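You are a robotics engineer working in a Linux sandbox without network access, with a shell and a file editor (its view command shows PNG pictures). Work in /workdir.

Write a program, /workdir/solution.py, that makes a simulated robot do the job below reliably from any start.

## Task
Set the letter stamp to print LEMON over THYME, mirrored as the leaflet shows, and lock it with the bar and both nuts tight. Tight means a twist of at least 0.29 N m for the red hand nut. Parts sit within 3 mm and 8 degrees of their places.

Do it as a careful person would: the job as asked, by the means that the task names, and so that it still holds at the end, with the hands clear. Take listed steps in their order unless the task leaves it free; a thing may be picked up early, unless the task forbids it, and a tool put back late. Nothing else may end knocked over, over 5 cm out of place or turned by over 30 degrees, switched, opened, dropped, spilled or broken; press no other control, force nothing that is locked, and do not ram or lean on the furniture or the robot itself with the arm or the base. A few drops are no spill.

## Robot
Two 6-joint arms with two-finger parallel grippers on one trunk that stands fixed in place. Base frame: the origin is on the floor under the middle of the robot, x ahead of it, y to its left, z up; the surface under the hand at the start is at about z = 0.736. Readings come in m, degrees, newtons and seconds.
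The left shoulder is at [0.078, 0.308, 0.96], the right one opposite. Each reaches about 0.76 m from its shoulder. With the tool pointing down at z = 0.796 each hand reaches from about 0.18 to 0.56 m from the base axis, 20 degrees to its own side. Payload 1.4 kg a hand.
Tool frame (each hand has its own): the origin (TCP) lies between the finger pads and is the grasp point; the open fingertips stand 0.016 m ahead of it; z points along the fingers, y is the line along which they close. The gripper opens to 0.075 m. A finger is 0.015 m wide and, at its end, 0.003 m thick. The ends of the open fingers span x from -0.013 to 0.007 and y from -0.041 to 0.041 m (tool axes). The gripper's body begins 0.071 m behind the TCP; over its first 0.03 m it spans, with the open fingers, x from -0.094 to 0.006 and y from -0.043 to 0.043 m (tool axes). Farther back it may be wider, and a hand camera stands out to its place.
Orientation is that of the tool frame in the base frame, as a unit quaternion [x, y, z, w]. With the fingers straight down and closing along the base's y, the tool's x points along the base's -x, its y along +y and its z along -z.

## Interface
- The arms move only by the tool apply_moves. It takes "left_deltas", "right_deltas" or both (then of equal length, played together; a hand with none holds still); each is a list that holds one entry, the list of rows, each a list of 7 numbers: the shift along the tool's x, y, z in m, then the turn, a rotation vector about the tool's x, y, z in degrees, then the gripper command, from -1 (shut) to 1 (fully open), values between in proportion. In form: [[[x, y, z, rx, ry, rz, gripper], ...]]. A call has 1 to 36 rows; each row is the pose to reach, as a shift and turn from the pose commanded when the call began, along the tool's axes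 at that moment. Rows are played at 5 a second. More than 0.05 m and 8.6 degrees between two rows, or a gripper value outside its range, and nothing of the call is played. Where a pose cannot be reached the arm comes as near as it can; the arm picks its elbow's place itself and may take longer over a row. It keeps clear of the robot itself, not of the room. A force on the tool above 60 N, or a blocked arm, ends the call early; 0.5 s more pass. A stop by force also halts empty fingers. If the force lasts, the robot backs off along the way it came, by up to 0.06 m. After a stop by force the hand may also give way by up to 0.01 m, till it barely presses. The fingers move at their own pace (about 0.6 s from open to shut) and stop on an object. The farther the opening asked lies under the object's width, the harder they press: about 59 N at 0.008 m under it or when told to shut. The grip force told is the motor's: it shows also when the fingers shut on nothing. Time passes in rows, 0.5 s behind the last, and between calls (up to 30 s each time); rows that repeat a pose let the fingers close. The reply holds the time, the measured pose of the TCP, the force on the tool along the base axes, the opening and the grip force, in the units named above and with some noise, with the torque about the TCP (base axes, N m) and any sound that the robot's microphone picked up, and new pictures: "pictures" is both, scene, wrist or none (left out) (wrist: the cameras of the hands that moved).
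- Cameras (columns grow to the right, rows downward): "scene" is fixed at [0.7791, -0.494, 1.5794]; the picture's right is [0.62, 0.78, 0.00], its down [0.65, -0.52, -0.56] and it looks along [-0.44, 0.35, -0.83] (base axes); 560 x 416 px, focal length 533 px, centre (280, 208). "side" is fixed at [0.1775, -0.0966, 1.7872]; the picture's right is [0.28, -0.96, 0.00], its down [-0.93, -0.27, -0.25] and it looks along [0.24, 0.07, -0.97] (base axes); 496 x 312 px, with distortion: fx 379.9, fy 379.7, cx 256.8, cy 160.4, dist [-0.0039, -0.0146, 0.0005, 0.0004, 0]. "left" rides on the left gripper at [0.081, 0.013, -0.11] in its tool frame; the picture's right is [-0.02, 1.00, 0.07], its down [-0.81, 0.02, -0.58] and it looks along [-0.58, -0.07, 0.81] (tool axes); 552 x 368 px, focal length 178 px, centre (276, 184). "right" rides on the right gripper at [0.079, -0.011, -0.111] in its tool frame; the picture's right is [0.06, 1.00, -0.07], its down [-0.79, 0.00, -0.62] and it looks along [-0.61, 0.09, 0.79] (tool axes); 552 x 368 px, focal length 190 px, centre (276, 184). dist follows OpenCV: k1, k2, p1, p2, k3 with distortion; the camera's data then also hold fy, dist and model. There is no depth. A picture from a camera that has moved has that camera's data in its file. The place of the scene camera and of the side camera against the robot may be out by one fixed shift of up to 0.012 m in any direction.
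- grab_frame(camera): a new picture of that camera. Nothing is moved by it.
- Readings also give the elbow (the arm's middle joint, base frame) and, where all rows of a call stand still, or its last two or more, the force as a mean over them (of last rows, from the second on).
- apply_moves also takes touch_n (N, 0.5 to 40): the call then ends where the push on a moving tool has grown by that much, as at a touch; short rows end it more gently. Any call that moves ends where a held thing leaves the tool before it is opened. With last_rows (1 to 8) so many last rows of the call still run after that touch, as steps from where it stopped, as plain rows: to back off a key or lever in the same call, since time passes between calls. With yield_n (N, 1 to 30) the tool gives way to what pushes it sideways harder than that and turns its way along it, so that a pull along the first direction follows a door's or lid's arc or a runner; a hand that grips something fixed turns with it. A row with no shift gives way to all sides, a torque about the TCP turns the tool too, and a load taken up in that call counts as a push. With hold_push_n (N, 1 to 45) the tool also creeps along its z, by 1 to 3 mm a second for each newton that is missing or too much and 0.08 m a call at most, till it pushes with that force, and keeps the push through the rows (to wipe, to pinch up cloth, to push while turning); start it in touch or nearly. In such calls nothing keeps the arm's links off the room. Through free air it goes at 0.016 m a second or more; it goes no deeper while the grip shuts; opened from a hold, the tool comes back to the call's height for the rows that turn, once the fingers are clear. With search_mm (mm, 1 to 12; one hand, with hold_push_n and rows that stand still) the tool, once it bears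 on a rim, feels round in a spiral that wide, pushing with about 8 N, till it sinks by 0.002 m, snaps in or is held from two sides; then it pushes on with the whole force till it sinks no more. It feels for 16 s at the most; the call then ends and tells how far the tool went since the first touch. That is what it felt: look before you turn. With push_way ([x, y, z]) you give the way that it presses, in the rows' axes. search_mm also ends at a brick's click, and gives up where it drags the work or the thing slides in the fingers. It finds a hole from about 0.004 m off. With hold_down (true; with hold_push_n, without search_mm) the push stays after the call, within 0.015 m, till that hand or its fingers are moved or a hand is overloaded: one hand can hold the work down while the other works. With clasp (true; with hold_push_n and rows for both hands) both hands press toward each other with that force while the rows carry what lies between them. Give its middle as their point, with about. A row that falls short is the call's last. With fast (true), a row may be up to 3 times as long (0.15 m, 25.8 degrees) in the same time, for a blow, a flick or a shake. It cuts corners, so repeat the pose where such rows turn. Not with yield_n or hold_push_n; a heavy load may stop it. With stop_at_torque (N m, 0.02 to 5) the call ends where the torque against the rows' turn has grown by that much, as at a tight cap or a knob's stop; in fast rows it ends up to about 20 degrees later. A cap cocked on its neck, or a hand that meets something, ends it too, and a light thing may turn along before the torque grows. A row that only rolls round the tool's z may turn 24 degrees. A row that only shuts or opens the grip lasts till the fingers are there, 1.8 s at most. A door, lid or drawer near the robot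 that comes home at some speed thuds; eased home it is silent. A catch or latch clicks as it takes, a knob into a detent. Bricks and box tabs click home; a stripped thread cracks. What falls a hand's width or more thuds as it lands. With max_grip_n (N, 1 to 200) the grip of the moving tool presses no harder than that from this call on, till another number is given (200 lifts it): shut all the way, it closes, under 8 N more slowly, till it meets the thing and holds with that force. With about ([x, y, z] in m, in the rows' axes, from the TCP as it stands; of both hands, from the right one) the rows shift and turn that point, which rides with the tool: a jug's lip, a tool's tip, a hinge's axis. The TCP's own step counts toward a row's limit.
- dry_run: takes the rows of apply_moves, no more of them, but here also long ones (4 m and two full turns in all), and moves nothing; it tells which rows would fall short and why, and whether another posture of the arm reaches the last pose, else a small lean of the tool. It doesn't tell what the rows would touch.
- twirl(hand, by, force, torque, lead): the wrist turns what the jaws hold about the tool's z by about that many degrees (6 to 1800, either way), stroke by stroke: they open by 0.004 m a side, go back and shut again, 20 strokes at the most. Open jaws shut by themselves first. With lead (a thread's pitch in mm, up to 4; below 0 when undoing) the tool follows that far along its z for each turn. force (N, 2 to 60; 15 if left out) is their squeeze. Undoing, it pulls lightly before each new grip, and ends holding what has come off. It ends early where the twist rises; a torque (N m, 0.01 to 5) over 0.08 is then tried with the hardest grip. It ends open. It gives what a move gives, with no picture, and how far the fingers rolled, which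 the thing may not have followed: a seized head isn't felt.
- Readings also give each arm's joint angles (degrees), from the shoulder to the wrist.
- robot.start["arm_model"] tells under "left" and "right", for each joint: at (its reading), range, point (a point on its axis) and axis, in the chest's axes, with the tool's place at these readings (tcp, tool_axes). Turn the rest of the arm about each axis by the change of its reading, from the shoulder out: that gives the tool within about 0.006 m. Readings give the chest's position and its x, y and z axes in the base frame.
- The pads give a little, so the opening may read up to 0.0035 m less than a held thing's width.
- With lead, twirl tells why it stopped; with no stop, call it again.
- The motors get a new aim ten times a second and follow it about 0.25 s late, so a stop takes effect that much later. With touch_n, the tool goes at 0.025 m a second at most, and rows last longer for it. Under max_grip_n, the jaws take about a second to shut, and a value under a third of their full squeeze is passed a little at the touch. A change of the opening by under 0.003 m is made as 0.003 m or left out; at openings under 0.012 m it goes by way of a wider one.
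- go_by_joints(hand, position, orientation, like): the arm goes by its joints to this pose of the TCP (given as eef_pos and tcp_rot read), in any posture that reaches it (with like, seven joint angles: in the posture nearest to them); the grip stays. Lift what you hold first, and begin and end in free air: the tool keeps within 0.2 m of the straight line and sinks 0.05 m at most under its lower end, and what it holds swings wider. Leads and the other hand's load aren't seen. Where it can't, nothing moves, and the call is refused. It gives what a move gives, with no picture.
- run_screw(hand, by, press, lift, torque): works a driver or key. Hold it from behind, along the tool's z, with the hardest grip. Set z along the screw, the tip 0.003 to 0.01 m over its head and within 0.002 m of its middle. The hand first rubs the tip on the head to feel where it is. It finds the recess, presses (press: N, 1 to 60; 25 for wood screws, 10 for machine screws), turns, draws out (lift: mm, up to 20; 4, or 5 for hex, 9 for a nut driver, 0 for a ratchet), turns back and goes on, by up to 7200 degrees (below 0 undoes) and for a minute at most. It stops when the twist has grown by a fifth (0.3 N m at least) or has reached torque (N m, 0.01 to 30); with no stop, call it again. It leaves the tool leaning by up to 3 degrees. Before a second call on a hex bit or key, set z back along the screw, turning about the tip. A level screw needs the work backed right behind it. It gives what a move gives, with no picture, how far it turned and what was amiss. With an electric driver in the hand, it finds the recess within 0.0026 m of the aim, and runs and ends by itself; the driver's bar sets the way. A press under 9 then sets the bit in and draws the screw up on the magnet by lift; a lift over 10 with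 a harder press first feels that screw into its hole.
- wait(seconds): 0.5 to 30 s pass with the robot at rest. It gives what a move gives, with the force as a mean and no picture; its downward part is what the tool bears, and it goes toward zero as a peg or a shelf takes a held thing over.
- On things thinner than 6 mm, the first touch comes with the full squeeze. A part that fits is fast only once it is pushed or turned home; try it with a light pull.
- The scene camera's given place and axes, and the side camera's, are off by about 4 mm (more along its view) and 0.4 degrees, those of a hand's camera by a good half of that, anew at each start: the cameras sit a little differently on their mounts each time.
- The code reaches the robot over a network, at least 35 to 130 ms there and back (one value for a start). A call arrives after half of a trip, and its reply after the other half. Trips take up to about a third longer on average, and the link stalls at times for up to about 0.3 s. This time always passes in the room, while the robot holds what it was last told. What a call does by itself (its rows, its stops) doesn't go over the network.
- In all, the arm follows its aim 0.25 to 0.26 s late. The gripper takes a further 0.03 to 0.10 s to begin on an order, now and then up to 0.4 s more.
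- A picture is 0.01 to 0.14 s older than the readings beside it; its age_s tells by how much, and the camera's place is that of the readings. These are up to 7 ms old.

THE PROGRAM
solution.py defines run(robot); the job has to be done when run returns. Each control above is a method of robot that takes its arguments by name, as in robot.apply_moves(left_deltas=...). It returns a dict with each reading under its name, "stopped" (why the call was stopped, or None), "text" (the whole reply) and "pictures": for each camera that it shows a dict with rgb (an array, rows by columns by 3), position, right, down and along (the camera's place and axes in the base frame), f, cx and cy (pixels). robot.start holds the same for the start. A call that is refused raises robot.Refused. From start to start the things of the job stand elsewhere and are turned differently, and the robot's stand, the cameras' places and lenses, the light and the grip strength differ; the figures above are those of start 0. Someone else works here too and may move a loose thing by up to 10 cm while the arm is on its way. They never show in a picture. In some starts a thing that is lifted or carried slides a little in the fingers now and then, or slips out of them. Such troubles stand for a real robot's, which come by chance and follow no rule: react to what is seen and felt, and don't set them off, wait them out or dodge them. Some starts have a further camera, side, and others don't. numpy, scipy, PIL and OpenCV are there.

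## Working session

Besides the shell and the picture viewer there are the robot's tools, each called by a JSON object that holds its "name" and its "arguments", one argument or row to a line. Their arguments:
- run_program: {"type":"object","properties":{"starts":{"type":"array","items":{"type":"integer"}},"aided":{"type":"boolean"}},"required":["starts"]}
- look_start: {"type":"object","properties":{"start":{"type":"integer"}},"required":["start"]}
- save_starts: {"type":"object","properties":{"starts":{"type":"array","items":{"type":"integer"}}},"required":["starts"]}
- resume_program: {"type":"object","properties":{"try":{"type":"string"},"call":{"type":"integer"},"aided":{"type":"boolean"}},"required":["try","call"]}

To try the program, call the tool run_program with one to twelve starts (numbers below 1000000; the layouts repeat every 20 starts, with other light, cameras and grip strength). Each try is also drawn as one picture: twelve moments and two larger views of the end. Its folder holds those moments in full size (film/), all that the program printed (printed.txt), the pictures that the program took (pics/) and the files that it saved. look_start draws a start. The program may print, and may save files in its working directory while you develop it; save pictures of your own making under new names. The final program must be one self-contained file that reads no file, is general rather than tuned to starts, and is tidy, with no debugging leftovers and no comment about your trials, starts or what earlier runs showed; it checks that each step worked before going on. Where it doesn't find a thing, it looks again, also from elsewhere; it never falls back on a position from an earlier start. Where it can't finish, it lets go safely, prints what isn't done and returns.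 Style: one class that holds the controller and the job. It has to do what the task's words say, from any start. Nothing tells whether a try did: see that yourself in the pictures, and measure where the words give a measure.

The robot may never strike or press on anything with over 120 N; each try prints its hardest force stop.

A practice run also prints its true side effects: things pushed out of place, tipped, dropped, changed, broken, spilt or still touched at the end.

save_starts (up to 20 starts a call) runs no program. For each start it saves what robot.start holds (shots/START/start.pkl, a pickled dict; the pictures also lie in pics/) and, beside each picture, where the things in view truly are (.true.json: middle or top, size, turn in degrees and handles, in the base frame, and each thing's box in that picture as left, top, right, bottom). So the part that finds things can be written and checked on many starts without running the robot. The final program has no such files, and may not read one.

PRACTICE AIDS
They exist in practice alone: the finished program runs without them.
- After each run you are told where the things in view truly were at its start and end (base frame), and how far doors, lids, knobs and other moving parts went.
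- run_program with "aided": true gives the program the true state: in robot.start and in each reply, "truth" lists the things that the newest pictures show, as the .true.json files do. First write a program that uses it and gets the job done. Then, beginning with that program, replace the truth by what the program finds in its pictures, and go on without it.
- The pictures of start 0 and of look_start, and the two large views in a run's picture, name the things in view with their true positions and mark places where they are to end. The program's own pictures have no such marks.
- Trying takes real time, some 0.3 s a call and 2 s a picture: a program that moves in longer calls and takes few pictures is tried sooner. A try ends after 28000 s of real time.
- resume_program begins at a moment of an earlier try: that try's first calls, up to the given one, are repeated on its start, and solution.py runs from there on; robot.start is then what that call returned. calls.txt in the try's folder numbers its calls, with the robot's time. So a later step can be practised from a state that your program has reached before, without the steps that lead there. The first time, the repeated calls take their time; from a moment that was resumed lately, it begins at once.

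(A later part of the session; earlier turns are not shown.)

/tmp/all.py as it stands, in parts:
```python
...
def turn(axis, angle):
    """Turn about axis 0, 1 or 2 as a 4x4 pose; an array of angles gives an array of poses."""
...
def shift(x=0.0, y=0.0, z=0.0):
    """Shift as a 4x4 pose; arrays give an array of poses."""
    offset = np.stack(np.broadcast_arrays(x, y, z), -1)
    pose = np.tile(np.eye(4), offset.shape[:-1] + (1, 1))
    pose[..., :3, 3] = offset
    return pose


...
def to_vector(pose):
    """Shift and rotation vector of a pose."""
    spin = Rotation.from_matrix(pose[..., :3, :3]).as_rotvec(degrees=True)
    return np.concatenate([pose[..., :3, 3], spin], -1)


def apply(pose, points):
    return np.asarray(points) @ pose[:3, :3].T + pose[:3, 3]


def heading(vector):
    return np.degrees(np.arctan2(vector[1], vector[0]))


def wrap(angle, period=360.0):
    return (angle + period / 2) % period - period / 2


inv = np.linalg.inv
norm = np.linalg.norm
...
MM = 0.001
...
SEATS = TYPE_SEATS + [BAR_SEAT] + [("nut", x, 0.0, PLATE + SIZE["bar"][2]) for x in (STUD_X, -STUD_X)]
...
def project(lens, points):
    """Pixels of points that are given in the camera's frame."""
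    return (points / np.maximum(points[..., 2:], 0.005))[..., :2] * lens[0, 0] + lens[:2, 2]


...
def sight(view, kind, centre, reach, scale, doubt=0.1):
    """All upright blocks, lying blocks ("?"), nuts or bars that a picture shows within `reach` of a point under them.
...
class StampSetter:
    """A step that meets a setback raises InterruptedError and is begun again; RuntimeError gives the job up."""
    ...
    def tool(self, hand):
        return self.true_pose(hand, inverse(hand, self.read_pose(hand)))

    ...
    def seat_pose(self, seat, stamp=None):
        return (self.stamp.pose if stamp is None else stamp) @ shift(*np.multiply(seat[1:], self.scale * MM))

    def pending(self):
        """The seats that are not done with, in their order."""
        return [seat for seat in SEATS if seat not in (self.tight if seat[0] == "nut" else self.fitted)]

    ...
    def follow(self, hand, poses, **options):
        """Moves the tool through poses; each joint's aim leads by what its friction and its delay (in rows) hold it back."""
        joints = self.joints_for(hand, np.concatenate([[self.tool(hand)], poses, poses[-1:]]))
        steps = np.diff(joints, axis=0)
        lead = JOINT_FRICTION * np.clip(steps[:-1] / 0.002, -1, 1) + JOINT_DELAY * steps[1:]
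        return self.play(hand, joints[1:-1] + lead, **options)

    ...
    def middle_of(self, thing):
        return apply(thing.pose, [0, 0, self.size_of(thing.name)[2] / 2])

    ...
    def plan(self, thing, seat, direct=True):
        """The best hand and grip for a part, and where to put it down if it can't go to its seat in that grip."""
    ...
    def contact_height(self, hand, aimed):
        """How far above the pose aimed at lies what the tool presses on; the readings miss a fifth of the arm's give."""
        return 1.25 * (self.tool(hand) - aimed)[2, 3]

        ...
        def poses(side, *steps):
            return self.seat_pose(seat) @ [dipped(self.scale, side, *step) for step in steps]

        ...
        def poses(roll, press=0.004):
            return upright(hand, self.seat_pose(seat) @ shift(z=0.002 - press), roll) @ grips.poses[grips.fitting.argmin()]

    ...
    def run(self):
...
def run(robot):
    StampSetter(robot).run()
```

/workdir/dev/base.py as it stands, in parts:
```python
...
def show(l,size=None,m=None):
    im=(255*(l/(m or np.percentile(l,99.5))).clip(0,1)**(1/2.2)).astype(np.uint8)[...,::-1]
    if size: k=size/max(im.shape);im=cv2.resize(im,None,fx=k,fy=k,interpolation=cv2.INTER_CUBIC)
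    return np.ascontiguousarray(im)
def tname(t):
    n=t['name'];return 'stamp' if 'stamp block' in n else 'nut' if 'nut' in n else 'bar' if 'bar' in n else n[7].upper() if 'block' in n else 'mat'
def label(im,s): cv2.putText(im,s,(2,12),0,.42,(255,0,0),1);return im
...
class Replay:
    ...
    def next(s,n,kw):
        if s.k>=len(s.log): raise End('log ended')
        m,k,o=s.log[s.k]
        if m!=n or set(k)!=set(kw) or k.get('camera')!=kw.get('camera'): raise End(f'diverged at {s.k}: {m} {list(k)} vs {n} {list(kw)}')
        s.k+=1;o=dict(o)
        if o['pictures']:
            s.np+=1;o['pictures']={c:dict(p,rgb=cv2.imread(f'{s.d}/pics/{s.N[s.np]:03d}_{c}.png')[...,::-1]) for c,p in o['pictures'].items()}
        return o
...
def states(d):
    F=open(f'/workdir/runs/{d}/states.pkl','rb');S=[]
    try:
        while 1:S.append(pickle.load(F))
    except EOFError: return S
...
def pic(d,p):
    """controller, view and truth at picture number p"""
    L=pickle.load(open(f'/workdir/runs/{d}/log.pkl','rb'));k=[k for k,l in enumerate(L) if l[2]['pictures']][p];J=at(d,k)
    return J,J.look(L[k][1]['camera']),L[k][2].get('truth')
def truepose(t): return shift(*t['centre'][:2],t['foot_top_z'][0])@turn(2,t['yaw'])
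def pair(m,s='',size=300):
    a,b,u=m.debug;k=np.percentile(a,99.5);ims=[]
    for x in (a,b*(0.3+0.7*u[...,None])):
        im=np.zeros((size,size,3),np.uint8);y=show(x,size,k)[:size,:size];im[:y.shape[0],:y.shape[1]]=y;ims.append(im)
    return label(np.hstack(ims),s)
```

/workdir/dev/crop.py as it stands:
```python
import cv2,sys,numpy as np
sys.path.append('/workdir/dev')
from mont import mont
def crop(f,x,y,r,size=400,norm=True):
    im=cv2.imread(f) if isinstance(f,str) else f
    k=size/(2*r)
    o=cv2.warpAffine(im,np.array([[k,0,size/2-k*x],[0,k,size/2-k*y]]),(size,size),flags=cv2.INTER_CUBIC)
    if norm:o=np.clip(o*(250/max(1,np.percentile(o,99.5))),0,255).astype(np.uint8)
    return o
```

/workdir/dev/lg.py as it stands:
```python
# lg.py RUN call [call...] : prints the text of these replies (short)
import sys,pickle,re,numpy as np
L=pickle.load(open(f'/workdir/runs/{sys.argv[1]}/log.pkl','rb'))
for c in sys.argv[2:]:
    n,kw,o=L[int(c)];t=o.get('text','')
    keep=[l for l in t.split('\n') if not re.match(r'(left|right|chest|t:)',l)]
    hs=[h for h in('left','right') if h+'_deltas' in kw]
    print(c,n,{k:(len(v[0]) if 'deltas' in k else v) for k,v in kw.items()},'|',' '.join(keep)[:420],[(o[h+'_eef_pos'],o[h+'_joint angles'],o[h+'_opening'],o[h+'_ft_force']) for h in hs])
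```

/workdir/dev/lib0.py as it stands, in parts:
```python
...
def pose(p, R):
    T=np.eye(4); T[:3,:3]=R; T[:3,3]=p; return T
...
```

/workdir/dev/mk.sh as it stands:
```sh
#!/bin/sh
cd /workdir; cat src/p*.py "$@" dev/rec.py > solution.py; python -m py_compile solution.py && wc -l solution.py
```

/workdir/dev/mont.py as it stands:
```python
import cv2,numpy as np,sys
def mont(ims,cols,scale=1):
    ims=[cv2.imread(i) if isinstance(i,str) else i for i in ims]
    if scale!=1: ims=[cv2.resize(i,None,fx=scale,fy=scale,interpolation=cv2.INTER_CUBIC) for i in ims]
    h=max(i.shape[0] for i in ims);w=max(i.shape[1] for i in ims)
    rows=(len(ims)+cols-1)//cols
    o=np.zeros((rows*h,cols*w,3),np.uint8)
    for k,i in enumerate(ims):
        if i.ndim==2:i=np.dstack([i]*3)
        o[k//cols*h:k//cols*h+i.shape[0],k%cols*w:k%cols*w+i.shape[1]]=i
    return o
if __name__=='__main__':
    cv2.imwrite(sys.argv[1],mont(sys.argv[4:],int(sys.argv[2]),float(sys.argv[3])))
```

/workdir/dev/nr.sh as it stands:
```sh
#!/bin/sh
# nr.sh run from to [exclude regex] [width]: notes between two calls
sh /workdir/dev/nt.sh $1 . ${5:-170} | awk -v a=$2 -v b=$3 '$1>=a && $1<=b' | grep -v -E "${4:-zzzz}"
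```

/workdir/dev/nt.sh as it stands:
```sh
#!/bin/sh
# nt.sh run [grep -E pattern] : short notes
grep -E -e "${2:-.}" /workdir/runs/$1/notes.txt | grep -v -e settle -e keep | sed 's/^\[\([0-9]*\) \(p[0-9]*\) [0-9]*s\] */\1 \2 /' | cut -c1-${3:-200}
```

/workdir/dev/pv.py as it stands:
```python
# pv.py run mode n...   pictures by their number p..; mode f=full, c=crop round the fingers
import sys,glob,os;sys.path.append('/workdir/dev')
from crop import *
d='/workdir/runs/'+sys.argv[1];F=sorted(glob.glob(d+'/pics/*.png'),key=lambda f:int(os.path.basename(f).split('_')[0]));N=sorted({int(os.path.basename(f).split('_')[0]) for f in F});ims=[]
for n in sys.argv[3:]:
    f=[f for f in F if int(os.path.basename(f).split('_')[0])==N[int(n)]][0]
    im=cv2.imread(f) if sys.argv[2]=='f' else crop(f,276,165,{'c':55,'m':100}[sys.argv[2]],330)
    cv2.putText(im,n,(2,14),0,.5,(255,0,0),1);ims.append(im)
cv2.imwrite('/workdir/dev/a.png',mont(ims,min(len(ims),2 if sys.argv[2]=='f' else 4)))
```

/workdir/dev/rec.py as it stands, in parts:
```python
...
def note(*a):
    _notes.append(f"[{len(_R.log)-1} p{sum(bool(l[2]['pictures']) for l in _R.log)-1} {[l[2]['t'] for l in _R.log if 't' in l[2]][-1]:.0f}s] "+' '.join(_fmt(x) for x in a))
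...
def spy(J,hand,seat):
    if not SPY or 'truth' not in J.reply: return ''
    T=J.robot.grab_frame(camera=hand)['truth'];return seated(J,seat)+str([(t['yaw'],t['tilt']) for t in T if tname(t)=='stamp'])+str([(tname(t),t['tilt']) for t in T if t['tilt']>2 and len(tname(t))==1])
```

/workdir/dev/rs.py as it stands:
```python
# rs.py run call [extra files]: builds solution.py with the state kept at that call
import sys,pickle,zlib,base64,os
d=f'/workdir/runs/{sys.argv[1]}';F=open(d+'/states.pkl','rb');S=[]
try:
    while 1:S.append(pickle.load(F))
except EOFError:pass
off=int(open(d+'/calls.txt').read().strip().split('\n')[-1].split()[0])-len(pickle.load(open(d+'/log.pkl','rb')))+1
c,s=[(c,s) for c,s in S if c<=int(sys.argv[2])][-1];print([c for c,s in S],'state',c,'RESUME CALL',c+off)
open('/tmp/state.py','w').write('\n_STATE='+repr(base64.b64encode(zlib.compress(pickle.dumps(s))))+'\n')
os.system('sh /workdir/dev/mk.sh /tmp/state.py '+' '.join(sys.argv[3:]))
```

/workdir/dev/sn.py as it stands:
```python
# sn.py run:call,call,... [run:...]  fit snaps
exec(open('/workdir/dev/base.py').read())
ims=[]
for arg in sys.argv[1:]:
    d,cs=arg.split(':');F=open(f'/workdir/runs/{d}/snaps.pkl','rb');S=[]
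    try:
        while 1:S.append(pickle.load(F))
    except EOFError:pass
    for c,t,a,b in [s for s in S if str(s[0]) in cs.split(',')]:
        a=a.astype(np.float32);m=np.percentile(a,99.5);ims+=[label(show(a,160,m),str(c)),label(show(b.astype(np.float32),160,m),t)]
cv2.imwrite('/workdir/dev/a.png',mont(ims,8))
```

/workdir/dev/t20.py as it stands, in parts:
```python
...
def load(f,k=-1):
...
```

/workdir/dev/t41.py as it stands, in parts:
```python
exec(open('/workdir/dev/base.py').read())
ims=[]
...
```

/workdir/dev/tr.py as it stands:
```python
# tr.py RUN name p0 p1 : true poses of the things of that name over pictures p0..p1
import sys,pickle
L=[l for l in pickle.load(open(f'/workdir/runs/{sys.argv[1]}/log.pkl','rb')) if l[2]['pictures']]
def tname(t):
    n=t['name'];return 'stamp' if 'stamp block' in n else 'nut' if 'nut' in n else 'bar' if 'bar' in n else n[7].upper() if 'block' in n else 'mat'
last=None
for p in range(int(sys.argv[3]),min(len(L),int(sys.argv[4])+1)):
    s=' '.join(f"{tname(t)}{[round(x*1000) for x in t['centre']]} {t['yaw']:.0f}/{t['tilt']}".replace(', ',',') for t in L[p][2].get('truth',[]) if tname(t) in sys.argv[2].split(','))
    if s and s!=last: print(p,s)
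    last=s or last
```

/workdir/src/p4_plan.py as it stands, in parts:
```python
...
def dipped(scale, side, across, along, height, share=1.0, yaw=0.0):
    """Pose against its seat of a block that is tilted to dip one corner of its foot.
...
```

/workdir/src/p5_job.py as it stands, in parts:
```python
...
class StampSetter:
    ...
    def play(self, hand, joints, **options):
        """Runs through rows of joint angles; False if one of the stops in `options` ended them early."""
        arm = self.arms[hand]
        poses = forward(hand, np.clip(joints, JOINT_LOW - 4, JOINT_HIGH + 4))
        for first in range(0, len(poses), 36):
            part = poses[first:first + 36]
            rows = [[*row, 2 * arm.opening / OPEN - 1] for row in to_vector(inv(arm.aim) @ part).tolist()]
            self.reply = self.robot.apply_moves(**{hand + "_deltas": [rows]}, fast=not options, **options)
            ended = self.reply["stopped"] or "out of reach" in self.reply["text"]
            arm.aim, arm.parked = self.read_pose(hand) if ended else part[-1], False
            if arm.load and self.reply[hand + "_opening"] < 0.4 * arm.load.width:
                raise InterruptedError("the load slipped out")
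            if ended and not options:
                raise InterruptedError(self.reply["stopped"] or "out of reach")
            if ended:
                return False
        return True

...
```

```bash
cd /workdir && cat > dev/ins.py <<'EOF'
# ins.py run... : every insertion with the true offset of the block at the aiming picture
exec(open('/workdir/dev/base.py').read())
import re
rows=[]
for d in sys.argv[1:]:
    L=pickle.load(open(f'/workdir/runs/{d}/log.pkl','rb'));PL=[l for l in L if l[2]['pictures']];S=states(d)
    N=open(f'/workdir/runs/{d}/notes.txt').read().split('\n')
    for i,l in enumerate(N):
        m=re.match(r'\[(\d+) p(\d+) \d+s\] +(\w+) (.*)',l)
        if not m: continue
        c,p,w,r=int(m[1]),int(m[2]),m[3],m[4]
        if w=='plan': plan=r.split()
        if w=='stamp': st=[float(x) for x in r[r.rindex('[')+1:-1].split()]
        if w=='insert':
            s=[s for k,s in S if k<c][-1];seat=[x for x in SEATS if x not in s['fitted']][0];side=int(r.split()[0]);h=float(r.split()[1])
            T=PL[p][2].get('truth',[]);A=[t for t in T if tname(t)=='stamp'];B=[t for t in T if tname(t)==seat[0] and t['tilt']>5]
            if not A or not B: continue
            y=heading(s['stamp'].pose[:,0]);P=shift(*A[0]['centre'][:2],A[0]['foot_top_z'][0])@turn(2,y+wrap(A[0]['yaw']-y,180))@shift(*np.multiply(seat[1:],A[0]['size'][0]/180))
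            want=apply(dipped(s['scale'],side,0,4,5),[0,0,.0165*s['scale']])*1000
            e=apply(inv(P),B[0]['centre'])*1000-want+[st[0],st[1],0]
            rows.append((d[-7:],c,seat[0],int(seat[2]),plan[1][0],plan[7],side,h,e))
for r in rows:
    if r[7]>4: print(*r[:8],r[8].round(1))
ok=np.array([r[8]*[1,r[6],1] for r in rows if r[7]<=4]);print(len(ok),len(rows),'ok mean',ok.mean(0),'sd',ok.std(0),'min',ok.min(0),'max',ok.max(0))
import collections
print(collections.Counter((r[3],r[6],r[7]>4) for r in rows))
EOF
python dev/ins.py 032_start{0,1,2,3,4,5,6,7}; sed -n '/^def dipped/,/^def hooked/p' src/p4_plan.py
```

```text
_start1 403 H -17 r 11 -1 7.15 [0.4 0.4 0.9]
_start1 474 M -17 r 11 -1 7.57 [0.7 0.3 0.9]
_start3 175 M 17 r 10 1 9.36 [ 1.6 -0.5  1.6]
_start3 186 M 17 r 10 -1 8.53 [1.2 1.  1.6]
_start3 197 M 17 r 10 1 8.7 [2.6 0.1 2.6]
_start3 208 M 17 r 10 -1 9.41 [1.9 0.5 2.6]
_start3 546 T -17 r 10 -1 9.22 [-1.2 -0.9  1.6]
_start3 556 T -17 r 10 1 9.46 [-0.9 -0.   1.6]
_start3 566 T -17 r 10 -1 8.78 [-0.6 -0.1  2.6]
_start3 577 T -17 r 10 1 8.47 [ 0.4 -1.5  0.6]
_start3 613 T -17 r 10 -1 9.07 [-0.   0.1  0.6]
_start3 623 T -17 r 10 1 8.64 [-1.2  0.6  1.6]
_start3 764 M -17 r 10 -1 9.04 [ 0.3 -0.6  1.6]
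_start3 807 E -17 r 10 -1 9.28 [-1.3 -0.6  3.6]
_start3 819 E -17 r 10 1 13.01 [-0.2  0.9  1.6]
_start6 235 E 17 l 11 1 9.4 [ 1.1 -0.2 -0.6]
_start6 246 E 17 l 11 -1 9.33 [-1.   0.8  1.4]
_start7 306 T -17 r 11 1 9.23 [ 0.2  0.2 -0. ]
_start7 317 T -17 r 11 1 8.69 [-2.6 -0.   1. ]
_start7 328 T -17 r 11 1 8.8 [-0.2  0.4 -1. ]
_start7 339 T -17 r 11 1 9.2 [-1.1  0.2  1. ]
66 87 ok mean [-1.31 -0.59 -0.27] sd [9.15 4.95 2.51] min [-53.41 -29.64  -4.63] max [ 8.81  3.36 15.66]
Counter({(17, 1, False): 31, (-17, -1, False): 20, (-17, 1, False): 8, (-17, 1, True): 8, (17, -1, False): 7, (-17, -1, True): 7, (17, 1, True): 3, (17, -1, True): 3})
def dipped(scale, side, across, along, height, share=1.0, yaw=0.0):
    """Pose against its seat of a block that is tilted to dip one corner of its foot.

    The corner's place is given in mm from the pocket's corner under it: inward, and up from the rim.
    """
    corner = np.multiply([-SIZE["block"][0] / 2, side * SIZE["block"][1] / 2, 0], scale * MM)
    place = corner + np.multiply([across, -side * along, POCKET_DEPTH * scale + height], MM)
    return turn(2, yaw) @ shift(*place) @ turn(1, -15 * share) @ turn(0, -9.5 * side * share) @ shift(*-corner)


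def hooked(place, hole, along, aside, height, pitch=0.0, yaw=0.0):
```

```bash
cd /workdir && cat > /tmp/probe.py <<'EOF'

def _pa(self, hand, poses):
    seat=self.pending()[0];load=self.arms[hand].load
    path = poses @ inv(load.held);S=inv(self.seat_pose(seat));side=-np.sign((S@poses[0])[2,1])
    corner=np.array([-6.8,side*12,0])*self.scale*MM;rim=corner+[0,0,.008*self.scale]
    cuts=[0,4,8,12,16,20,28,36,48]
    for a,b in zip(cuts,cuts[1:]):
        self.follow(hand,path[a+1:b+1]);P=S@self.tool(hand)@load.held
        s=spy(self,hand,seat);e=np.array(eval(s[5:s.index(']')+1]))-(apply(P,[0,0,.0165*self.scale])*1000-[0,0,16.5*self.scale])
        note('  cut',b,'cmd',(apply(S@poses[b],corner)-rim)*1000*[1,-side,1],'true',((apply(P,corner)-rim)*1000+e)*[1,-side,1],'e',e,to_vector(P)[3:],s[s.index('yaw'):s.index('[(')],self.reply[hand+'_ft_force'])
    self.n=getattr(self,'n',0)+1
    if self.n==2: raise KeyError
    return poses[-1, 2, 3] + self.contact_height(hand, path[-1])
StampSetter.press_along=_pa
_fp=StampSetter.fit_part
def _fp2(self,seat):
    _fp(self,seat);raise KeyError
StampSetter.fit_part=_fp2
EOF
python dev/rs.py 032_start7 281 /tmp/probe.py | sed 's/.*\] //'
```

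```text
1930 solution.py
state 281 RESUME CALL 281
```

{"name": "resume_program", "arguments": {
  "try": "032_start7",
  "call": 281,
  "aided": true
}}

```text
start 7: the program ran to its end; ended at 527 s after 64 calls; force stops 0; side effects: ls type5 is still touched; picture: runs/034_start7/film.png
truly, at the start (base frame, m): letter stamp block middle [0.522, -0.1, 0.755], turned -95.0 degrees; letter l block middle [0.562, 0.038, 0.747], turned 25.0 degrees; letter e block middle [0.415, -0.222, 0.751], turned 135.0 degrees; letter m block middle [0.416, -0.091, 0.747], turned -145.0 degrees; letter o block middle [0.402, 0.144, 0.747], turned -105.0 degrees; letter n block middle [0.425, 0.072, 0.747], turned 95.0 degrees; letter t block middle [0.593, 0.004, 0.747], turned -5.0 degrees; letter h block middle [0.424, -0.054, 0.747], turned 62.0 degrees; letter y block middle [0.32, -0.196, 0.747], turned -11.0 degrees; letter m block middle [0.349, 0.14, 0.747], turned -87.0 degrees; letter e block middle [0.514, -0.327, 0.751], turned -125.0 degrees; brass lock bar middle [0.373, -0.005, 0.734], turned -88.0 degrees; red hand nut middle [0.365, 0.312, 0.737], turned -125.0 degrees; red hand nut middle [0.577, -0.212, 0.737], turned -30.0 degrees; letter a block middle [0.503, 0.161, 0.751], turned -98.0 degrees; short type mat middle [0.415, -0.293, 0.732], turned -58.0 degrees
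truly, at the end (base frame, m): letter stamp block middle [0.521, -0.101, 0.755], turned -96.0 degrees; letter l block middle [0.508, -0.067, 0.771], turned 84.0 degrees; letter e block middle [0.415, -0.222, 0.751], turned 135.0 degrees; letter m block middle [0.416, -0.091, 0.747], turned -145.0 degrees; letter o block middle [0.503, -0.116, 0.771], turned -96.0 degrees; letter n block middle [0.501, -0.132, 0.771], turned 84.0 degrees; letter t block middle [0.538, -0.075, 0.779], turned 83.0 degrees; letter h block middle [0.424, -0.054, 0.747], turned 62.0 degrees; letter y block middle [0.32, -0.196, 0.747], turned -11.0 degrees; letter m block middle [0.504, -0.1, 0.771], turned 84.0 degrees; letter e block middle [0.506, -0.083, 0.771], turned 84.0 degrees; brass lock bar middle [0.353, 0.055, 0.734], turned -86.0 degrees; red hand nut middle [0.365, 0.312, 0.737], turned -125.0 degrees; red hand nut middle [0.577, -0.212, 0.737], turned -30.0 degrees; short type mat middle [0.415, -0.293, 0.732], turned -58.0 degrees; letter stamp leaflet middle [0.777, 0.002, 0.869], turned -99.0 degrees
^^^^
  File "solution.py", line 1866, in _pa
    if self.n==2: raise KeyError
                  ^^^^^^^^^^^^^^
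KeyError
```

```bash
cd /workdir && sh dev/nt.sh 034_start7 "cut|insert" 170; python dev/pv.py 034_start7 m 6 8 10 12 
```

```text
25 p8 cut 4 cmd [4 4.5 -4.5] true [2.4 7.8 -2] e [-1.2 -3 2.7] [-9.4 -14.7 -1.2] yaw 0 tilt 18 [-7.9 -2.8 1.2]
27 p9 cut 8 cmd [2.5 -1.8 -4.5] true [1.8 2 -3] e [-0.87 -3.3 1.8] [-9.5 -14.7 -1.3] yaw 0 tilt 18 [-0.5 -1.4 -2.7]
29 p10 cut 12 cmd [1 -8 -4.5] true [-0.37 -0.56 -1.1] e [-1.3 -3.2 1.9] [-10.3 -15 -1.3] yaw 0 tilt 19 [8.9 1.7 -3.2]
31 p11 cut 16 cmd [-3 -7 -5] true [-0.37 -0.52 -1.1] e [1.4 -1.7 1.9] [-10.3 -15.1 -0.95] yaw 1 tilt 19 [-2 0.5 -2]
33 p12 cut 20 cmd [-7 -6 -5.5] true [-2.3 -1.5 -0.09] e [1.3 -1.3 2.7] [-9.9 -15.7 -0.89] yaw 1 tilt 19 [3.4 3.1 -1.1]
35 p13 cut 28 cmd [-6 -6 -6.7] true [-4.7 -2.1 0.15] e [-1.1 -2.3 2.8] [-4.7 -8.5 -0.04] yaw 0 tilt 11 [-9.3 -3.7 7]
37 p14 cut 36 cmd [-5 -6 -8] true [-4.8 -1.7 0.73] e [-2 -2.9 2.7] [-0.3 -0.72 -0.38] yaw 0 tilt 2 [-7.7 -4.1 10.3]
39 p15 cut 48 cmd [0 -0 -13] true [-2.9 -1.1 1] e [-1.4 -1.9 2.3] [0.65 -0.01 -0.52] yaw 0 tilt 1 [4.2 0.6 12.9]
39 p15 insert 1 9.44 [-1.6 3 6.5 0.65 -0.01 -0.52] [4.2 0.6 12.9]
50 p18 cut 4 cmd [4 4.5 -4.5] true [3.3 5.7 -0.97] e [0.01 -0.06 3.6] [-9.4 -14.8 -1.5] yaw 0 tilt 18 [-2.8 0 2.3]
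52 p19 cut 8 cmd [2.5 -1.7 -4.5] true [0.75 1.1 -2] e [-2.2 -1.3 2.4] [-9.6 -14.8 -1.2] yaw 0 tilt 18 [0 -0.1 -3.7]
54 p20 cut 12 cmd [1 -8 -4.5] true [-0.37 -0.59 -0.11] e [-2.6 -2.3 2.8] [-10.2 -15 -1.3] yaw 0 tilt 19 [8.3 1.4 -1.8]
56 p21 cut 16 cmd [-3 -7 -5] true [-0.51 -2.6 -0.13] e [0.17 -0.5 2.8] [-10.2 -15.4 -0.8] yaw 1 tilt 19 [6.9 2.9 -2.1]
58 p22 cut 20 cmd [-7 -6 -5.5] true [-3.6 -3.4 -0.07] e [0.69 -0.54 2.8] [-9.7 -15.6 -0.73] yaw 1 tilt 19 [-0.3 0.4 -1.9]
60 p23 cut 28 cmd [-6 -6 -6.7] true [-8.2 -4.8 0.16] e [-2.8 -1.4 3.4] [-4.8 -8.1 -0.09] yaw 0 tilt 10 [-8.4 -3.7 6.1]
62 p24 cut 36 cmd [-5 -6 -8] true [-7.3 -4.6 0.92] e [-2.6 -1.5 3.3] [0.28 -0.13 -0.08] yaw 0 tilt 1 [-8.8 -4.5 8.7]
64 p25 cut 48 cmd [0 0 -13] true [-5.3 -3.1 1.2] e [-2.8 -0.96 2.9] [0.96 0.7 -0.68] yaw -1 tilt 1 [1.9 -0.2 12.9]
  File "solution.py", line 1634, in insert_block
```

```bash
cd /workdir && python dev/lg.py 032_start1 664 665 673 681 762 763 764 766 767 768 769 782 783 791 | cut -c1-190 | sed "s/apply_moves//; s/'fast': True//"; python dev/tr.py 032_start1 stamp 234 241;  sh dev/nr.sh 032_start1 784 886 "touch|load|confirm|step" 110; python dev/pv.py 032_start1 m 192 235 239 240
```

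```text
664  {'left_deltas': 2, } |  [([0.4007, -0.0391, 0.7943], [39.3, 53.3, 0.0, 69.9, 54.3, 89.0, 88.2], 0.0239, [-1.8, 2.2, 0.6])]
665  {'left_deltas': 27, 'fast': False, 'stop_at_torque': 0.25} |  [([0.398, -0.0372, 0.792], [50.0, 53.1, 0.0, 70.5, 52.8, 89.7, -80.0], 0.0239, [5.4, -5.0, 2.7])]
673  {'left_deltas': 27, 'fast': False, 'stop_at_torque': 0.25} |  [([0.4019, -0.0393, 0.7918], [49.7, 54.2, 0.0, 68.5, 53.6, 89.4, -79.4], 0.0239, [5.5, -6.0, 2.4])]
681  {'left_deltas': 2, } |  [([0.407, -0.0432, 0.794], [39.1, 54.7, 0.0, 67.4, 55.0, 88.9, 88.1], 0.0241, [7.0, -7.8, 0.3])]
762  {'left_deltas': 1, } |  [([0.4066, -0.0407, 0.7922], [49.8, 52.7, 0.0, 71.5, 52.1, 90.1, -92.9], 0.0239, [-6.0, 8.1, 0.7])]
763  {'left_deltas': 2, } |  [([0.4072, -0.0412, 0.793], [49.7, 52.9, 0.0, 70.8, 52.6, 90.2, -92.2], 0.0409, [-6.6, 7.7, 1.2])]
764  {'left_deltas': 8, } |  [([0.4014, -0.0426, 0.7909], [44.3, 69.2, 0.0, 39.3, 69.2, 89.0, 4.5], 0.0409, [5.8, -6.9, -2.3])]
766  {'left_deltas': 7, } |  [([0.4041, -0.0451, 0.7931], [39.5, 55.7, 0.0, 65.6, 56.8, 88.8, 88.3], 0.0407, [6.6, -6.6, -1.7])]
767  {'left_deltas': 2, } |  [([0.4047, -0.0478, 0.7936], [39.5, 55.7, 0.0, 65.8, 56.3, 88.3, 89.3], 0.0, [6.2, -7.0, 2.5])]
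768  {'left_deltas': 4, } |  [([0.4028, -0.0465, 0.82], [39.5, 53.9, 0.0, 63.0, 61.7, 88.2, 89.9], 0.0, [2.5, -2.2, -4.3])]
769  {'right_deltas': 6, } |  [([0.373, -0.181, 0.8226], [6.8, 16.4, 0.0, 129.8, 14.7, 72.1, 45.7], 0.0, [1.8, 0.7, -4.2])]
782  {'left_deltas': 7, } |  [([0.4243, -0.0266, 0.7941], [36.3, 55.5, 0.0, 65.9, 56.2, 88.9, 88.3], 0.0399, [6.4, -5.3, -1.1])]
783  {'left_deltas': 2, } |  [([0.4256, -0.0286, 0.7944], [36.3, 55.2, 0.0, 66.4, 55.4, 88.6, 89.5], 0.0174, [6.3, -4.3, 4.9])]
791 grab_frame {'camera': 'right'} | taken []
234 stamp[418,-107,756] -81/0
236 stamp[436,-86,756] -81/0
240 stamp[446,-73,756] -86/0
791 p240 stamp [0.08 0.6] 1 [13.8 -11.5 0.41 -0.47 -1.2 -4.1]
795 p241 stamp [0.6 0.66] 0.72 [-3.7 -3.9 0.25 0.73 0.21 -0.45]
797 p242 stamp [0.62 0.6] 0.61 [1.1 -1.8 1.1 0.99 -0.25 0.18]
801 p243 stroke True -34.2 -0.2 23.9 [8.2 -5.8 2] true [0.1, 0.7, 3.8] yaw -126 tilt 0[(-93.0, 0)][]
872 p278 stamp [0.63 0.66] 0.59 [-6.1 0.72 1.9 0.74 -0.24 -1.4]
877 p278 berth 5.09 work [2.5] [0.41 -0.07] 100 from [0.44 -0.08] 93.74 right 5 []
881 p279 stamp [0.19 0.45 0.45] 1 [8.7 -2.9 0.99 -0.17 -0.01 -4.3]
883 p280 stamp [0.4 0.4 0.4] 0.99 [0.85 -0.08 0.87 -0.36 -0.11 0.01]
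886 p281 stamp [0.6 0.6] 1 [-1.6 -0.78 1.8 -0.74 -0.55 -0.21]
886 p281 SETBACK the stamp was not in its place
886 p281 berth 5.69 work [2.5] [0.41 -0.07] 100 from [0.45 -0.07] 89.28 left 21 []
```

View /workdir/dev/a.png

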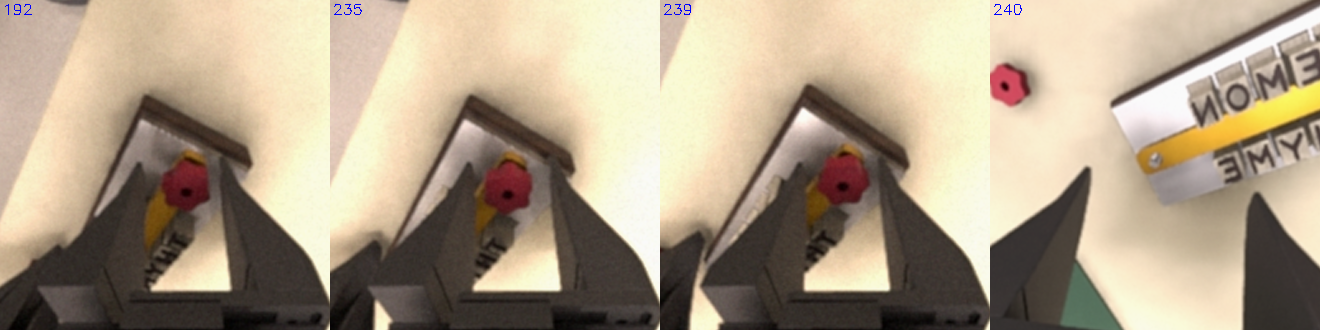

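```bash
cd /workdir && sh dev/nr.sh 032_start1 886 1160 | grep -E "stroke|step|TIGHT" | sed 's/\[[^]]*\] //; s/ tilt 0//; s/true \[[^,]*,[^,]*,//; s/\[\]$//' | cut -d' ' -f3- | tr '\n' ';'; echo; echo; sh dev/nr.sh 032_start4 580 1066 "stamp \[|confirm|touch|plan|near| at " 130 | sed 's/\] \[[^]]*\] true/] true/; s/\[(.*)\]//' | awk '$3!="tap" || !(last=="tap") {print} {last=$3}' | awk '$3=="load"{print $1,$2,$3,$4,$5,$7;next}{print}' | head -48; python dev/tr.py 032_start4 bar 146 159
```

```text
stroke False 88.33 -0.02 23.7  2.8] yaw -84[(-78.0, 0)];stroke False 87.93 -0.03 23.7  2.8] yaw 94[(-76.0, 0)];stroke False 87.95 -0.02 23.5  1.8] yaw -86[(-75.0, 0)];stroke False 88.38 0.02 22.5  1.8] yaw 87[(-71.0, 0)];stroke False 88.97 -0.05 23.7  0.8] yaw -93[(-73.0, 0)];stroke False 88.71 0.03 23.5  0.8] yaw 83[(-71.0, 0)];stroke True -52.03 -0.3 23.7  0.8] yaw 51[(-77.0, 0)];step -48.03 0.3 [0.2 -0.7 0.8]  0.8] yaw 51[(-77.0, 0)];step -44.03 0.37 [-0.3 0 1.4]  0.8] yaw 47[(-77.0, 0)];step -40.03 0.39 [-0.9 -0.7 1.4]  0.8] yaw 44[(-78.0, 0)];step -36.03 0.37 [-1.1 -1.1 2.9]  0.8] yaw 41[(-78.0, 0)];step -32.03 0.45 [-1.5 0 2]  0.8] yaw 39[(-79.0, 0)];TIGHT 0.45 true yaw 39[(-70.0, 0)];stroke False 89.17 0 23.5  4.8] yaw -58[(-80.0, 0)];stroke False 89.53 -0.02 23.5  4.8] yaw 122[(-80.0, 0)];stroke False 89.11 -0.02 23.5  3.8] yaw -56[(-81.0, 0)];stroke False 89.82 0 23.7  3.8] yaw 122[(-80.0, 0)];stroke False 89.85 0.01 23.5  2.8] yaw -57[(-81.0, 0)];stroke False 89.4 0.01 23.5  2.8] yaw 124[(-81.0, 0)];stroke False 89.9 0.01 23.7  1.8] yaw -57[(-80.0, 0)];stroke False 89.28 -0.03 23.7  1.8] yaw 124[(-80.0, 0)];stroke False 90.18 0.05 23.7  0.8] yaw -57[(-80.0, 0)];stroke False 89.62 -0.01 23.7  0.8] yaw 123[(-79.0, 0)];stroke True -15.72 -0.27 23.7  0.8] yaw 50[(-81.0,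 0)];step -11.72 0.24 [0.8 -0.2 -0.1]  0.8] yaw 49[(-81.0, 0)];step -7.72 0.33 [1.8 -1.3 -1.1]  0.8] yaw 46[(-81.0, 0)];step -3.72 0.37 [1.4 0 -1.5]  0.8] yaw 43[(-82.0, 0)];step 0.28 0.43 [1.1 -0.3 -0.7]  0.8] yaw 40[(-83.0, 0)];TIGHT 0.43 true yaw 40[(-73.0, 0)];

580 p159 lower 10.94 [0.07 0.06 27 -0.37 9.5 -0.44] true [-4.1, -0.1, 18.0] yaw 0 tilt 0[]
580 p159 SETBACK the bar did not go down
583 p160 load 0 [0.1 -0.03
601 p163 grip 16.9 17 50.1 [-0.48 0 -0.03]
603 p164 load 0.97 [-4.1 1
605 p165 load 0.85 [-0.25 0.24
615 p167 tap [-1.4 0] -7.59 [3.6 -0.16 28.3] true [1.9, -0.4, 26.0] yaw 0 tilt 12[]
617 p168 lower -0.93 [4.1 0.08 16.2 0.1 8.3 0.01] true [1.2, 0.7, 14.0] yaw 0 tilt 8[]
620 p169 lower 2.9 [0.84 0.44 -1.6 -0.04 -0.72 -0.18] true [0.0, 0.0, 0.0] yaw 0 tilt 0[]
637 p171 SETBACK the bar did not go down
640 p172 load 0 [6.3 -1.6
658 p175 grip 16.6 17 50.7 [0.51 0 0.54]
660 p176 load 0 [-2.8 0.71
662 p177 load 0 [-2.8 0.7
672 p179 tap [-1.4 0] -6.6 [2.5 -0.6 29.3] true [2.9, -0.6, 30.0] yaw -179 tilt 15[]
674 p180 lower -0.34 [4.8 -0.37 16.4 -0.08 8.1 0.09] true [1.9, -0.4, 17.0] yaw -180 tilt 10[]
677 p181 lower 2.82 [1.4 -0.68 -1.6 -0.01 -0.6 0.4] true [0.0, 0.0, 2.0] yaw -179 tilt 1[]
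694 p183 SETBACK the bar did not go down
697 p184 load 0 [5.1 -1.3
715 p187 grip 16.9 17 49.5 [-0.6 0 0.95]
717 p188 load 0.87 [-5.1 1.3
719 p189 load 0.75 [0.57 -0.03
725 p190 load 0.79 [-0.39 0.24
731 p191 load 0.79 [-0.22 0.15
737 p192 load 0.78 [-0.14 0.17
740 p192 SETBACK a part did not go in
743 p193 load 0.95 [-0.79 0.13
762 p196 grip 16.6 17 50.2 [-0.82 0 0.49]
764 p197 load 0 [-0.29 0.07
766 p198 load 0 [0.23 -0.06
776 p200 tap [-1.4 0] -7.03 [4.7 -0.85 28.5] true [1.9, -0.4, 27.0] yaw -180 tilt 12[]
778 p201 lower -2.66 [4.9 -0.11 14.5 0.1 8 0.16] true [1.0, -0.2, 12.0] yaw -180 tilt 8[]
781 p202 lower 3.18 [1.1 -1 -1.1 0.07 -0.47 -0.21] true [-0.2, -1.0, 0.0] yaw -180 tilt 0[]
798 p204 SETBACK the bar did not go down
801 p205 load 0 [6.4 -1.6
821 p208 grip 16.9 17 50.1 [1.2 0 0.5]
822 p208 SETBACK the load slipped out
822 p208 DROPPED bar
835 p211 grip 16.6 17 49.7 [0.37 0 0.12]
837 p212 load 0 [-2.7 0.68
839 p213 load 0 [-2.7 0.67
849 p215 tap [-1.4 0] -6.51 [2.7 -1.1 29.8] true [2.0, -0.4, 29.0] yaw 0 tilt 14[]
851 p216 lower -1.32 [4 -0.34 16.1 -0.08 8.5 0.05] true [1.0, -0.2, 15.0] yaw 0 tilt 9[]
854 p217 lower 2.15 [-0.04 -1.1 -1.6 -0.32 -0.11 0.08] true [0.0, 0.0, 0.0] yaw 0 tilt 0[]
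873 p219 SETBACK the bar did not go down
876 p220 load 0 [2 -0.5
894 p223 grip 16.6 17 49.5 [-0.41 0 -0.32]
896 p224 load 0 [-1.2 0.29
146 bar[556,-125,736] -59/0
149 bar[527,-211,736] -60/0
155 bar[525,-212,806] -60/0
156 bar[400,-103,808] 102/1
157 bar[404,-95,806] 103/12
158 bar[406,-101,788] 103/1
159 bar[406,-101,788] 103/0
```

```bash
cd /workdir && cat > dev/sl.py <<'EOF'
# sl.py run... : loads that changed in the fingers between two looks, and low scores
import sys,re,numpy as np
sc={'block':[],'bar':[],'nut':[]}
for d in sys.argv[1:]:
    out=[];n=0
    for l in open(f'/workdir/runs/{d}/notes.txt'):
        m=re.match(r'\[(\d+) p(\d+) \d+s\] +(\w+) (.*)',l)
        if not m: continue
        if m[3]=='plan': name=m[4].split()[0];g=m[4].split()[7]
        if m[3]=='grip': n=0
        if m[3]=='load':
            n+=1;s=float(m[4].split()[0]);v=np.array(m[4][m[4].index('[')+1:m[4].index(']')].split(),float)
            sc[name if name in sc else 'block'].append(s)
            if name!='bar' and (s<.45 or np.abs(v[:3]).max()>(4 if n==1 else 1.5)) or name=='bar' and n>1 and s>.3 and np.abs(v[:3]).max()>3: out.append(f'p{m[2]} {name}/{g}#{n} {s} {v[[0,2]].round(1).tolist()}')
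    print(d,*out,sep='; ')
for k,v in sc.items(): print(k,len(v),np.percentile(v or [0],[2,5,10,25,50,90]).round(2))
EOF
python dev/sl.py 032_start{0,1,2,3,4,5,6,7}; python dev/sn.py 032_start4:660,764,837,717 032_start2:148; python dev/lg.py 032_start4 821 822 1071 1072 1073 | cut -c1-330
```

```text
032_start0
032_start1; p40 L/47#2 0.34 [0.3, -0.0]
032_start2; p39 bar/31#2 0.93 [5.3, -0.0]; p48 L/47#2 0.32 [0.1, -0.0]; p56 E/11#2 0.23 [-0.6, 0.0]; p57 E/11#3 0.29 [-1.2, 0.0]; p58 E/11#4 0.15 [-1.0, -0.0]; p127 M/11#1 0.81 [-4.5, -0.0]
032_start3; p45 E/10#1 0.4 [-3.1, -0.0]; p52 M/51#1 0.61 [4.6, 0.1]; p57 M/10#1 0.69 [-4.4, -0.0]; p66 M/10#6 0.34 [-0.3, 0.0]; p70 M/10#1 0.39 [-3.6, -0.0]; p174 T/66#2 0.35 [0.2, 0.1]; p202 H/70#1 0.44 [-0.7, 0.0]; p203 H/70#2 0.36 [1.7, 0.1]; p213 Y/47#1 0.4 [-0.4, 0.0]; p218 Y/10#1 0.62 [-4.5, -0.1]; p243 E/10#1 0.71 [-4.2, -0.0]; p280 bar/59#3 0.95 [-13.1, 3.5]; p296 bar/59#3 0.93 [-14.0, 3.7]; p308 bar/59#3 0.95 [-12.5, 3.3]; p323 bar/59#3 0.95 [3.1, -0.7]; p348 bar/59#4 0.94 [-14.5, 3.8]
032_start4; p44 L/48#2 0.42 [-0.6, 0.0]; p50 E/33#1 0.54 [4.8, 0.2]
032_start5
032_start6; p53 L/70#1 0.43 [-2.3, 0.0]; p67 E/13#2 0.41 [-0.1, 0.1]
032_start7; p58 M/28#2 0.11 [-1.8, 0.0]; p69 O/11#1 0.48 [-5.1, -0.0]; p189 ?/18#1 0.0 [1.6, 0.1]; p190 ?/18#2 0.0 [1.1, 0.2]; p203 ?/18#1 0.0 [0.9, 0.2]; p204 ?/18#2 0.0 [1.0, 0.1]
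block 238 [0.14 0.36 0.47 0.59 0.71 0.84]
bar 103 [0.   0.   0.   0.   0.9  0.97]
nut 10 [0.83 0.83 0.83 0.84 0.86 0.9 ]
821 apply_moves {'right_deltas': 2, 'fast': True} |  [([0.5331, -0.1729, 0.7509], [14.4, 58.9, 0.0, 68.2, 47.0, 74.0, -72.9], 0.0169, [-5.3, -2.1, 0.1])]
822 apply_moves {'right_deltas': 6, 'fast': True} | stopped in row 6 (right hand): the held thing left the tool; the commanded pose is now the measured one [([0.5309, -0.1721, 0.8187], [14.5, 53.7, 0.0, 62.0, 59.4, 73.7, -72.9], 0.0, [1.8, 0.5, -1.4])]
1071 apply_moves {'right_deltas': 5, 'fast': True} |  [([0.4279, -0.1099, 0.7885], [30.8, 44.7, 0.0, 86.5, 46.1, 86.8, -51.1], 0.066, [-6.0, -3.0, 2.1])]
1072 apply_moves {'right_deltas': 2, 'fast': True} |  [([0.429, -0.1099, 0.7912], [30.8, 44.7, 0.0, 85.9, 46.7, 87.2, -50.7], 0.0484, [1.3, 1.2, 2.3])]
1073 apply_moves {'right_deltas': 15, 'fast': True} |  [([0.394, -0.0998, 0.801], [36.8, 36.6, 0.0, 98.2, 39.9, 92.1, -50.4], 0.013, [3.6, 0.5, 21.2])]
```

View /workdir/dev/a.png

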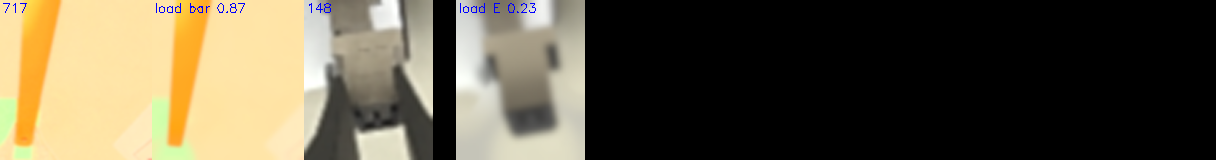

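```bash
cd /workdir && ls runs | grep -E "start(14|9)$" | tr '\n' ' '; cat > dev/t42.py <<'EOF'
exec(open('/workdir/dev/base.py').read())
import re
ims=[]
for d,ps in (('032_start5',(61,63,64)),('032_start7',(99,182,186,200)),('032_start6',(162,)),('032_start1',(84,))):
  for p in ps:
    J,v,T=pic(d,p)
    ray=v.pose[:3,:3]@[0,-.45,1];c=v.pose[:3,3]+ray*(J.table-v.pose[2,3])/ray[2]
    for m in sorted(sight(v,'?',c,0.14,J.scale),key=lambda m:-m.quality)[:3]:
        cc=J.middle_of(m);t=min(T,key=lambda t:norm(cc[:2]-t['centre'][:2])+(tname(t)=='mat'));ok=norm(cc[:2]-t['centre'][:2])<.025
        ims.append(pair(m,f'{d[-1]}:{p} {m.quality:.2f} {tname(t) if ok else "F"}',130))
cv2.imwrite('/workdir/dev/a.png',mont(ims,5))
EOF
python dev/t42.py; python dev/tr.py 032_start7 T 98 310; sh dev/nr.sh 032_start7 538 620 "touch|near" 120 | head -40
```

```text
002_start14 010_start9 012_start9 013_start14 014_start14 015_start14 98 T[365,172,737] -100/90
189 T[361,174,807] 146/90
190 T[379,89,808] 47/90
191 T[381,88,737] -105/90
203 T[376,90,809] 164/90
204 T[402,89,810] -49/91
205 T[401,90,737] -59/90
538 p182 at (FALSE)
538 p182 plan ? left cost 6.58 take 1.09 grip 4 slack 0 tilt 40.02 [0.35 0.13]
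540 p183 confirm ? [0] 0 0.27 1 [0.04 -0.71 -0.16 0.03 -0 0.01]
540 p183 SETBACK a part was not in its place
542 p184 at (FALSE)
542 p184 plan ? left cost 8.75 take 3.26 grip 42 slack 0 tilt 40.04 [0.35 0.13]
544 p185 confirm ? [0] 0 0.07 1 [-0.03 0.34 -0.12 -0.04 0 0.01]
544 p185 SETBACK a part was not in its place
546 p186 at (FALSE)
546 p186 plan ? left cost 9.96 take 0 grip 18 slack 0 tilt 0.03 [0.4 0.12]
548 p187 confirm ? [0.52] 0.58 -0.29 1 [0 -1.1 0.29 -1.6 0 -0]
550 p188 confirm ? [0.39] 0.43 0.7 1 [0 0.06 0.01 0.1 0 -0]
556 p188 grip 14.9 15.65 56.9 [-0.12 0 0.07]
558 p189 load 0 [1.6 -0.08 0.1 -0 0.01 0]
560 p190 load 0 [1.1 0.4 0.2 0.01 0.02 -0.01]
569 p191 confirm ? [0.61] 0.67 0.07 1 [0 0.59 0.32 0.14 0 0]
571 p192 at (!T 15,19,5;-31;T90)
571 p192 plan ? right cost 5.96 take 0.47 grip 42 slack 0 tilt 40 [0.31 -0.37]
574 p193 confirm ? [0] 0 0.51 1 [0.05 0.35 0.27 0.03 0 -0]
574 p193 SETBACK a part was not in its place
577 p194 at (!T 15,19,5;17;T90)
577 p194 plan ? right cost 7.94 take 2.45 grip 42 slack 0 tilt 40.01 [0.39 -0.33]
580 p195 confirm ? [0] 0 0.38 1 [-0 0.02 -0.02 0.01 0 -0]
580 p195 SETBACK a part was not in its place
583 p196 at (!T 13,21,5;10;T90)
583 p196 plan ? left cost 7.06 take 1.56 grip 4 slack 0 tilt 40.01 [0.35 0.13]
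585 p197 confirm ? [0] 0 0.14 1 [0 0.03 0 0 0 0]
585 p197 SETBACK a part was not in its place
587 p198 at (FALSE)
587 p198 plan ? right cost 9.92 take 4.43 grip 4 slack 0 tilt 40.03 [0.31 -0.37]
590 p199 confirm ? [0] 0 0.3 1 [0 -0.02 -0.01 -0.01 -0 -0]
590 p199 SETBACK a part was not in its place
593 p200 at (!T 11,21,5;2;T90)
593 p200 plan ? left cost 9.96 take 0 grip 18 slack 0 tilt 0 [0.38 0.12]
595 p201 confirm ? [0.57] 0.63 0.2 1 [-0 0.58 0.45 -0.22 0 -0]
597 p202 confirm ? [0.34] 0.38 0.44 1 [0 0.5 -0.69 -0.26 0 0]
601 p202 grip 14.9 15.65 57.3 [0.63 0 0.13]
603 p203 load 0 [0.89 0.4 0.15 0.01 0.02 -0.01]
605 p204 load 0 [0.97 0.01 0.08 -0 0.01 0]
614 p205 confirm ? [0.58] 0.64 0.67 1 [-0 -0.04 0.99 -0.82 -0 -0]
```

View /workdir/dev/a.png

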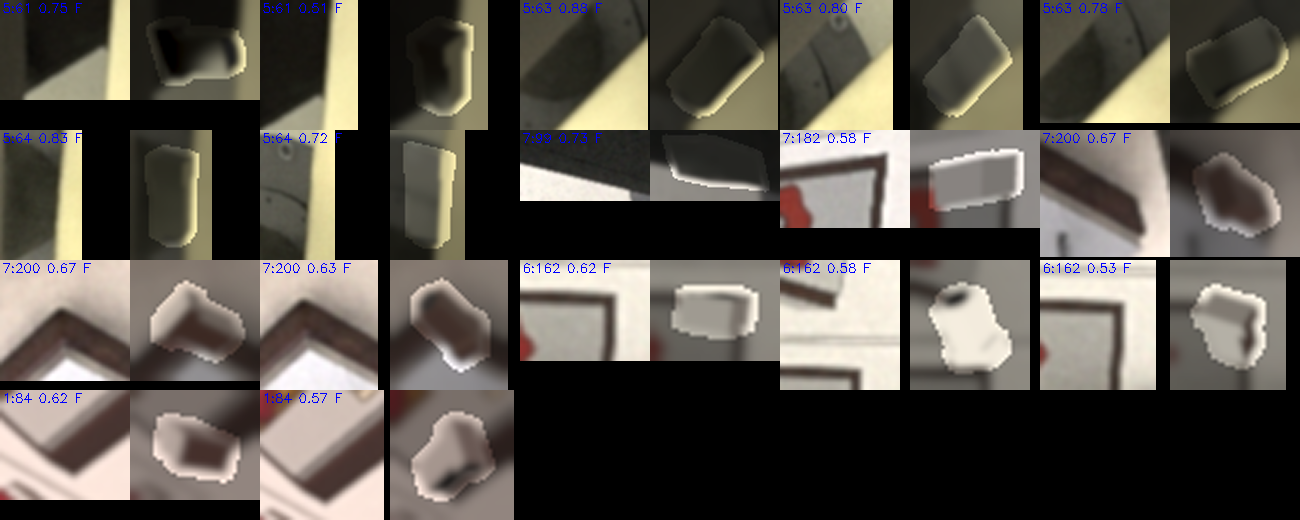

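```bash
cd /workdir && cat > dev/t43.py <<'EOF'
exec(open('/workdir/dev/base.py').read())
ims=[]
for d,ps,off in (('032_start7',(98,99,186,187,188,189,191,192,194,196,200,201,205),(3,-8,3)),):
  for p in ps:
    J,v,T=pic(d,p)
    t=[t for t in T if t['tilt']>45]
    if not t: print('none',p);continue
    px=project(v.lens,apply(inv(v.pose),np.array(t[0]['centre'])+np.array(off)*MM)).astype(int)
    a=np.pad(v.light,((40,40),(40,40),(0,0)))[max(px[1],0):max(px[1],0)+80,max(px[0],0):max(px[0],0)+80]
    if a.shape[:2]==(80,80): ims.append(label(show(a,220),str(p)))
print(t[0])
cv2.imwrite('/workdir/dev/a.png',mont(ims,6))
import json
for s in sorted(glob.glob('/workdir/shots/*'),key=lambda s:int(s.split('/')[-1])):
    T={}
    for f in glob.glob(s+'/pics/*.true.json'):
        j=json.load(open(f))
        for t in (j if isinstance(j,list) else j.get('things',j)): T[t['name'],tuple(t['centre'])]=t
    P=[t for t in T.values() if tname(t) not in('mat','stamp')]
    print(s.split('/')[-1],[(tname(t),t['tilt']) for t in P if t['tilt']>2],round(min(t['centre'][0] for t in P),2),end=' | ')
EOF
python dev/t43.py
```

```text
{'name': 'letter t block', 'centre': [0.401, 0.09, 0.737], 'size': [0.014, 0.024, 0.033], 'yaw': -59.0, 'tilt': 90, 'foot_top_z': [0.73, 0.744]}
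0 [] 0.27 | 1 [] 0.36 | 2 [] 0.36 | 3 [('O', 11)] 0.32 | 4 [] 0.31 | 5 [] 0.2 | 6 [] 0.35 | 7 [] 0.32 | 8 [] 0.33 | 9 [('M', 15)] 0.35 | 10 [] 0.28 | 11 [] 0.32 | 12 [] 0.32 | 13 [] 0.34 | 14 [('L', 90)] 0.33 | 15 [] 0.32 | 16 [] 0.27 | 17 [] 0.43 | 18 [] 0.32 | 19 [] 0.24 | 
```

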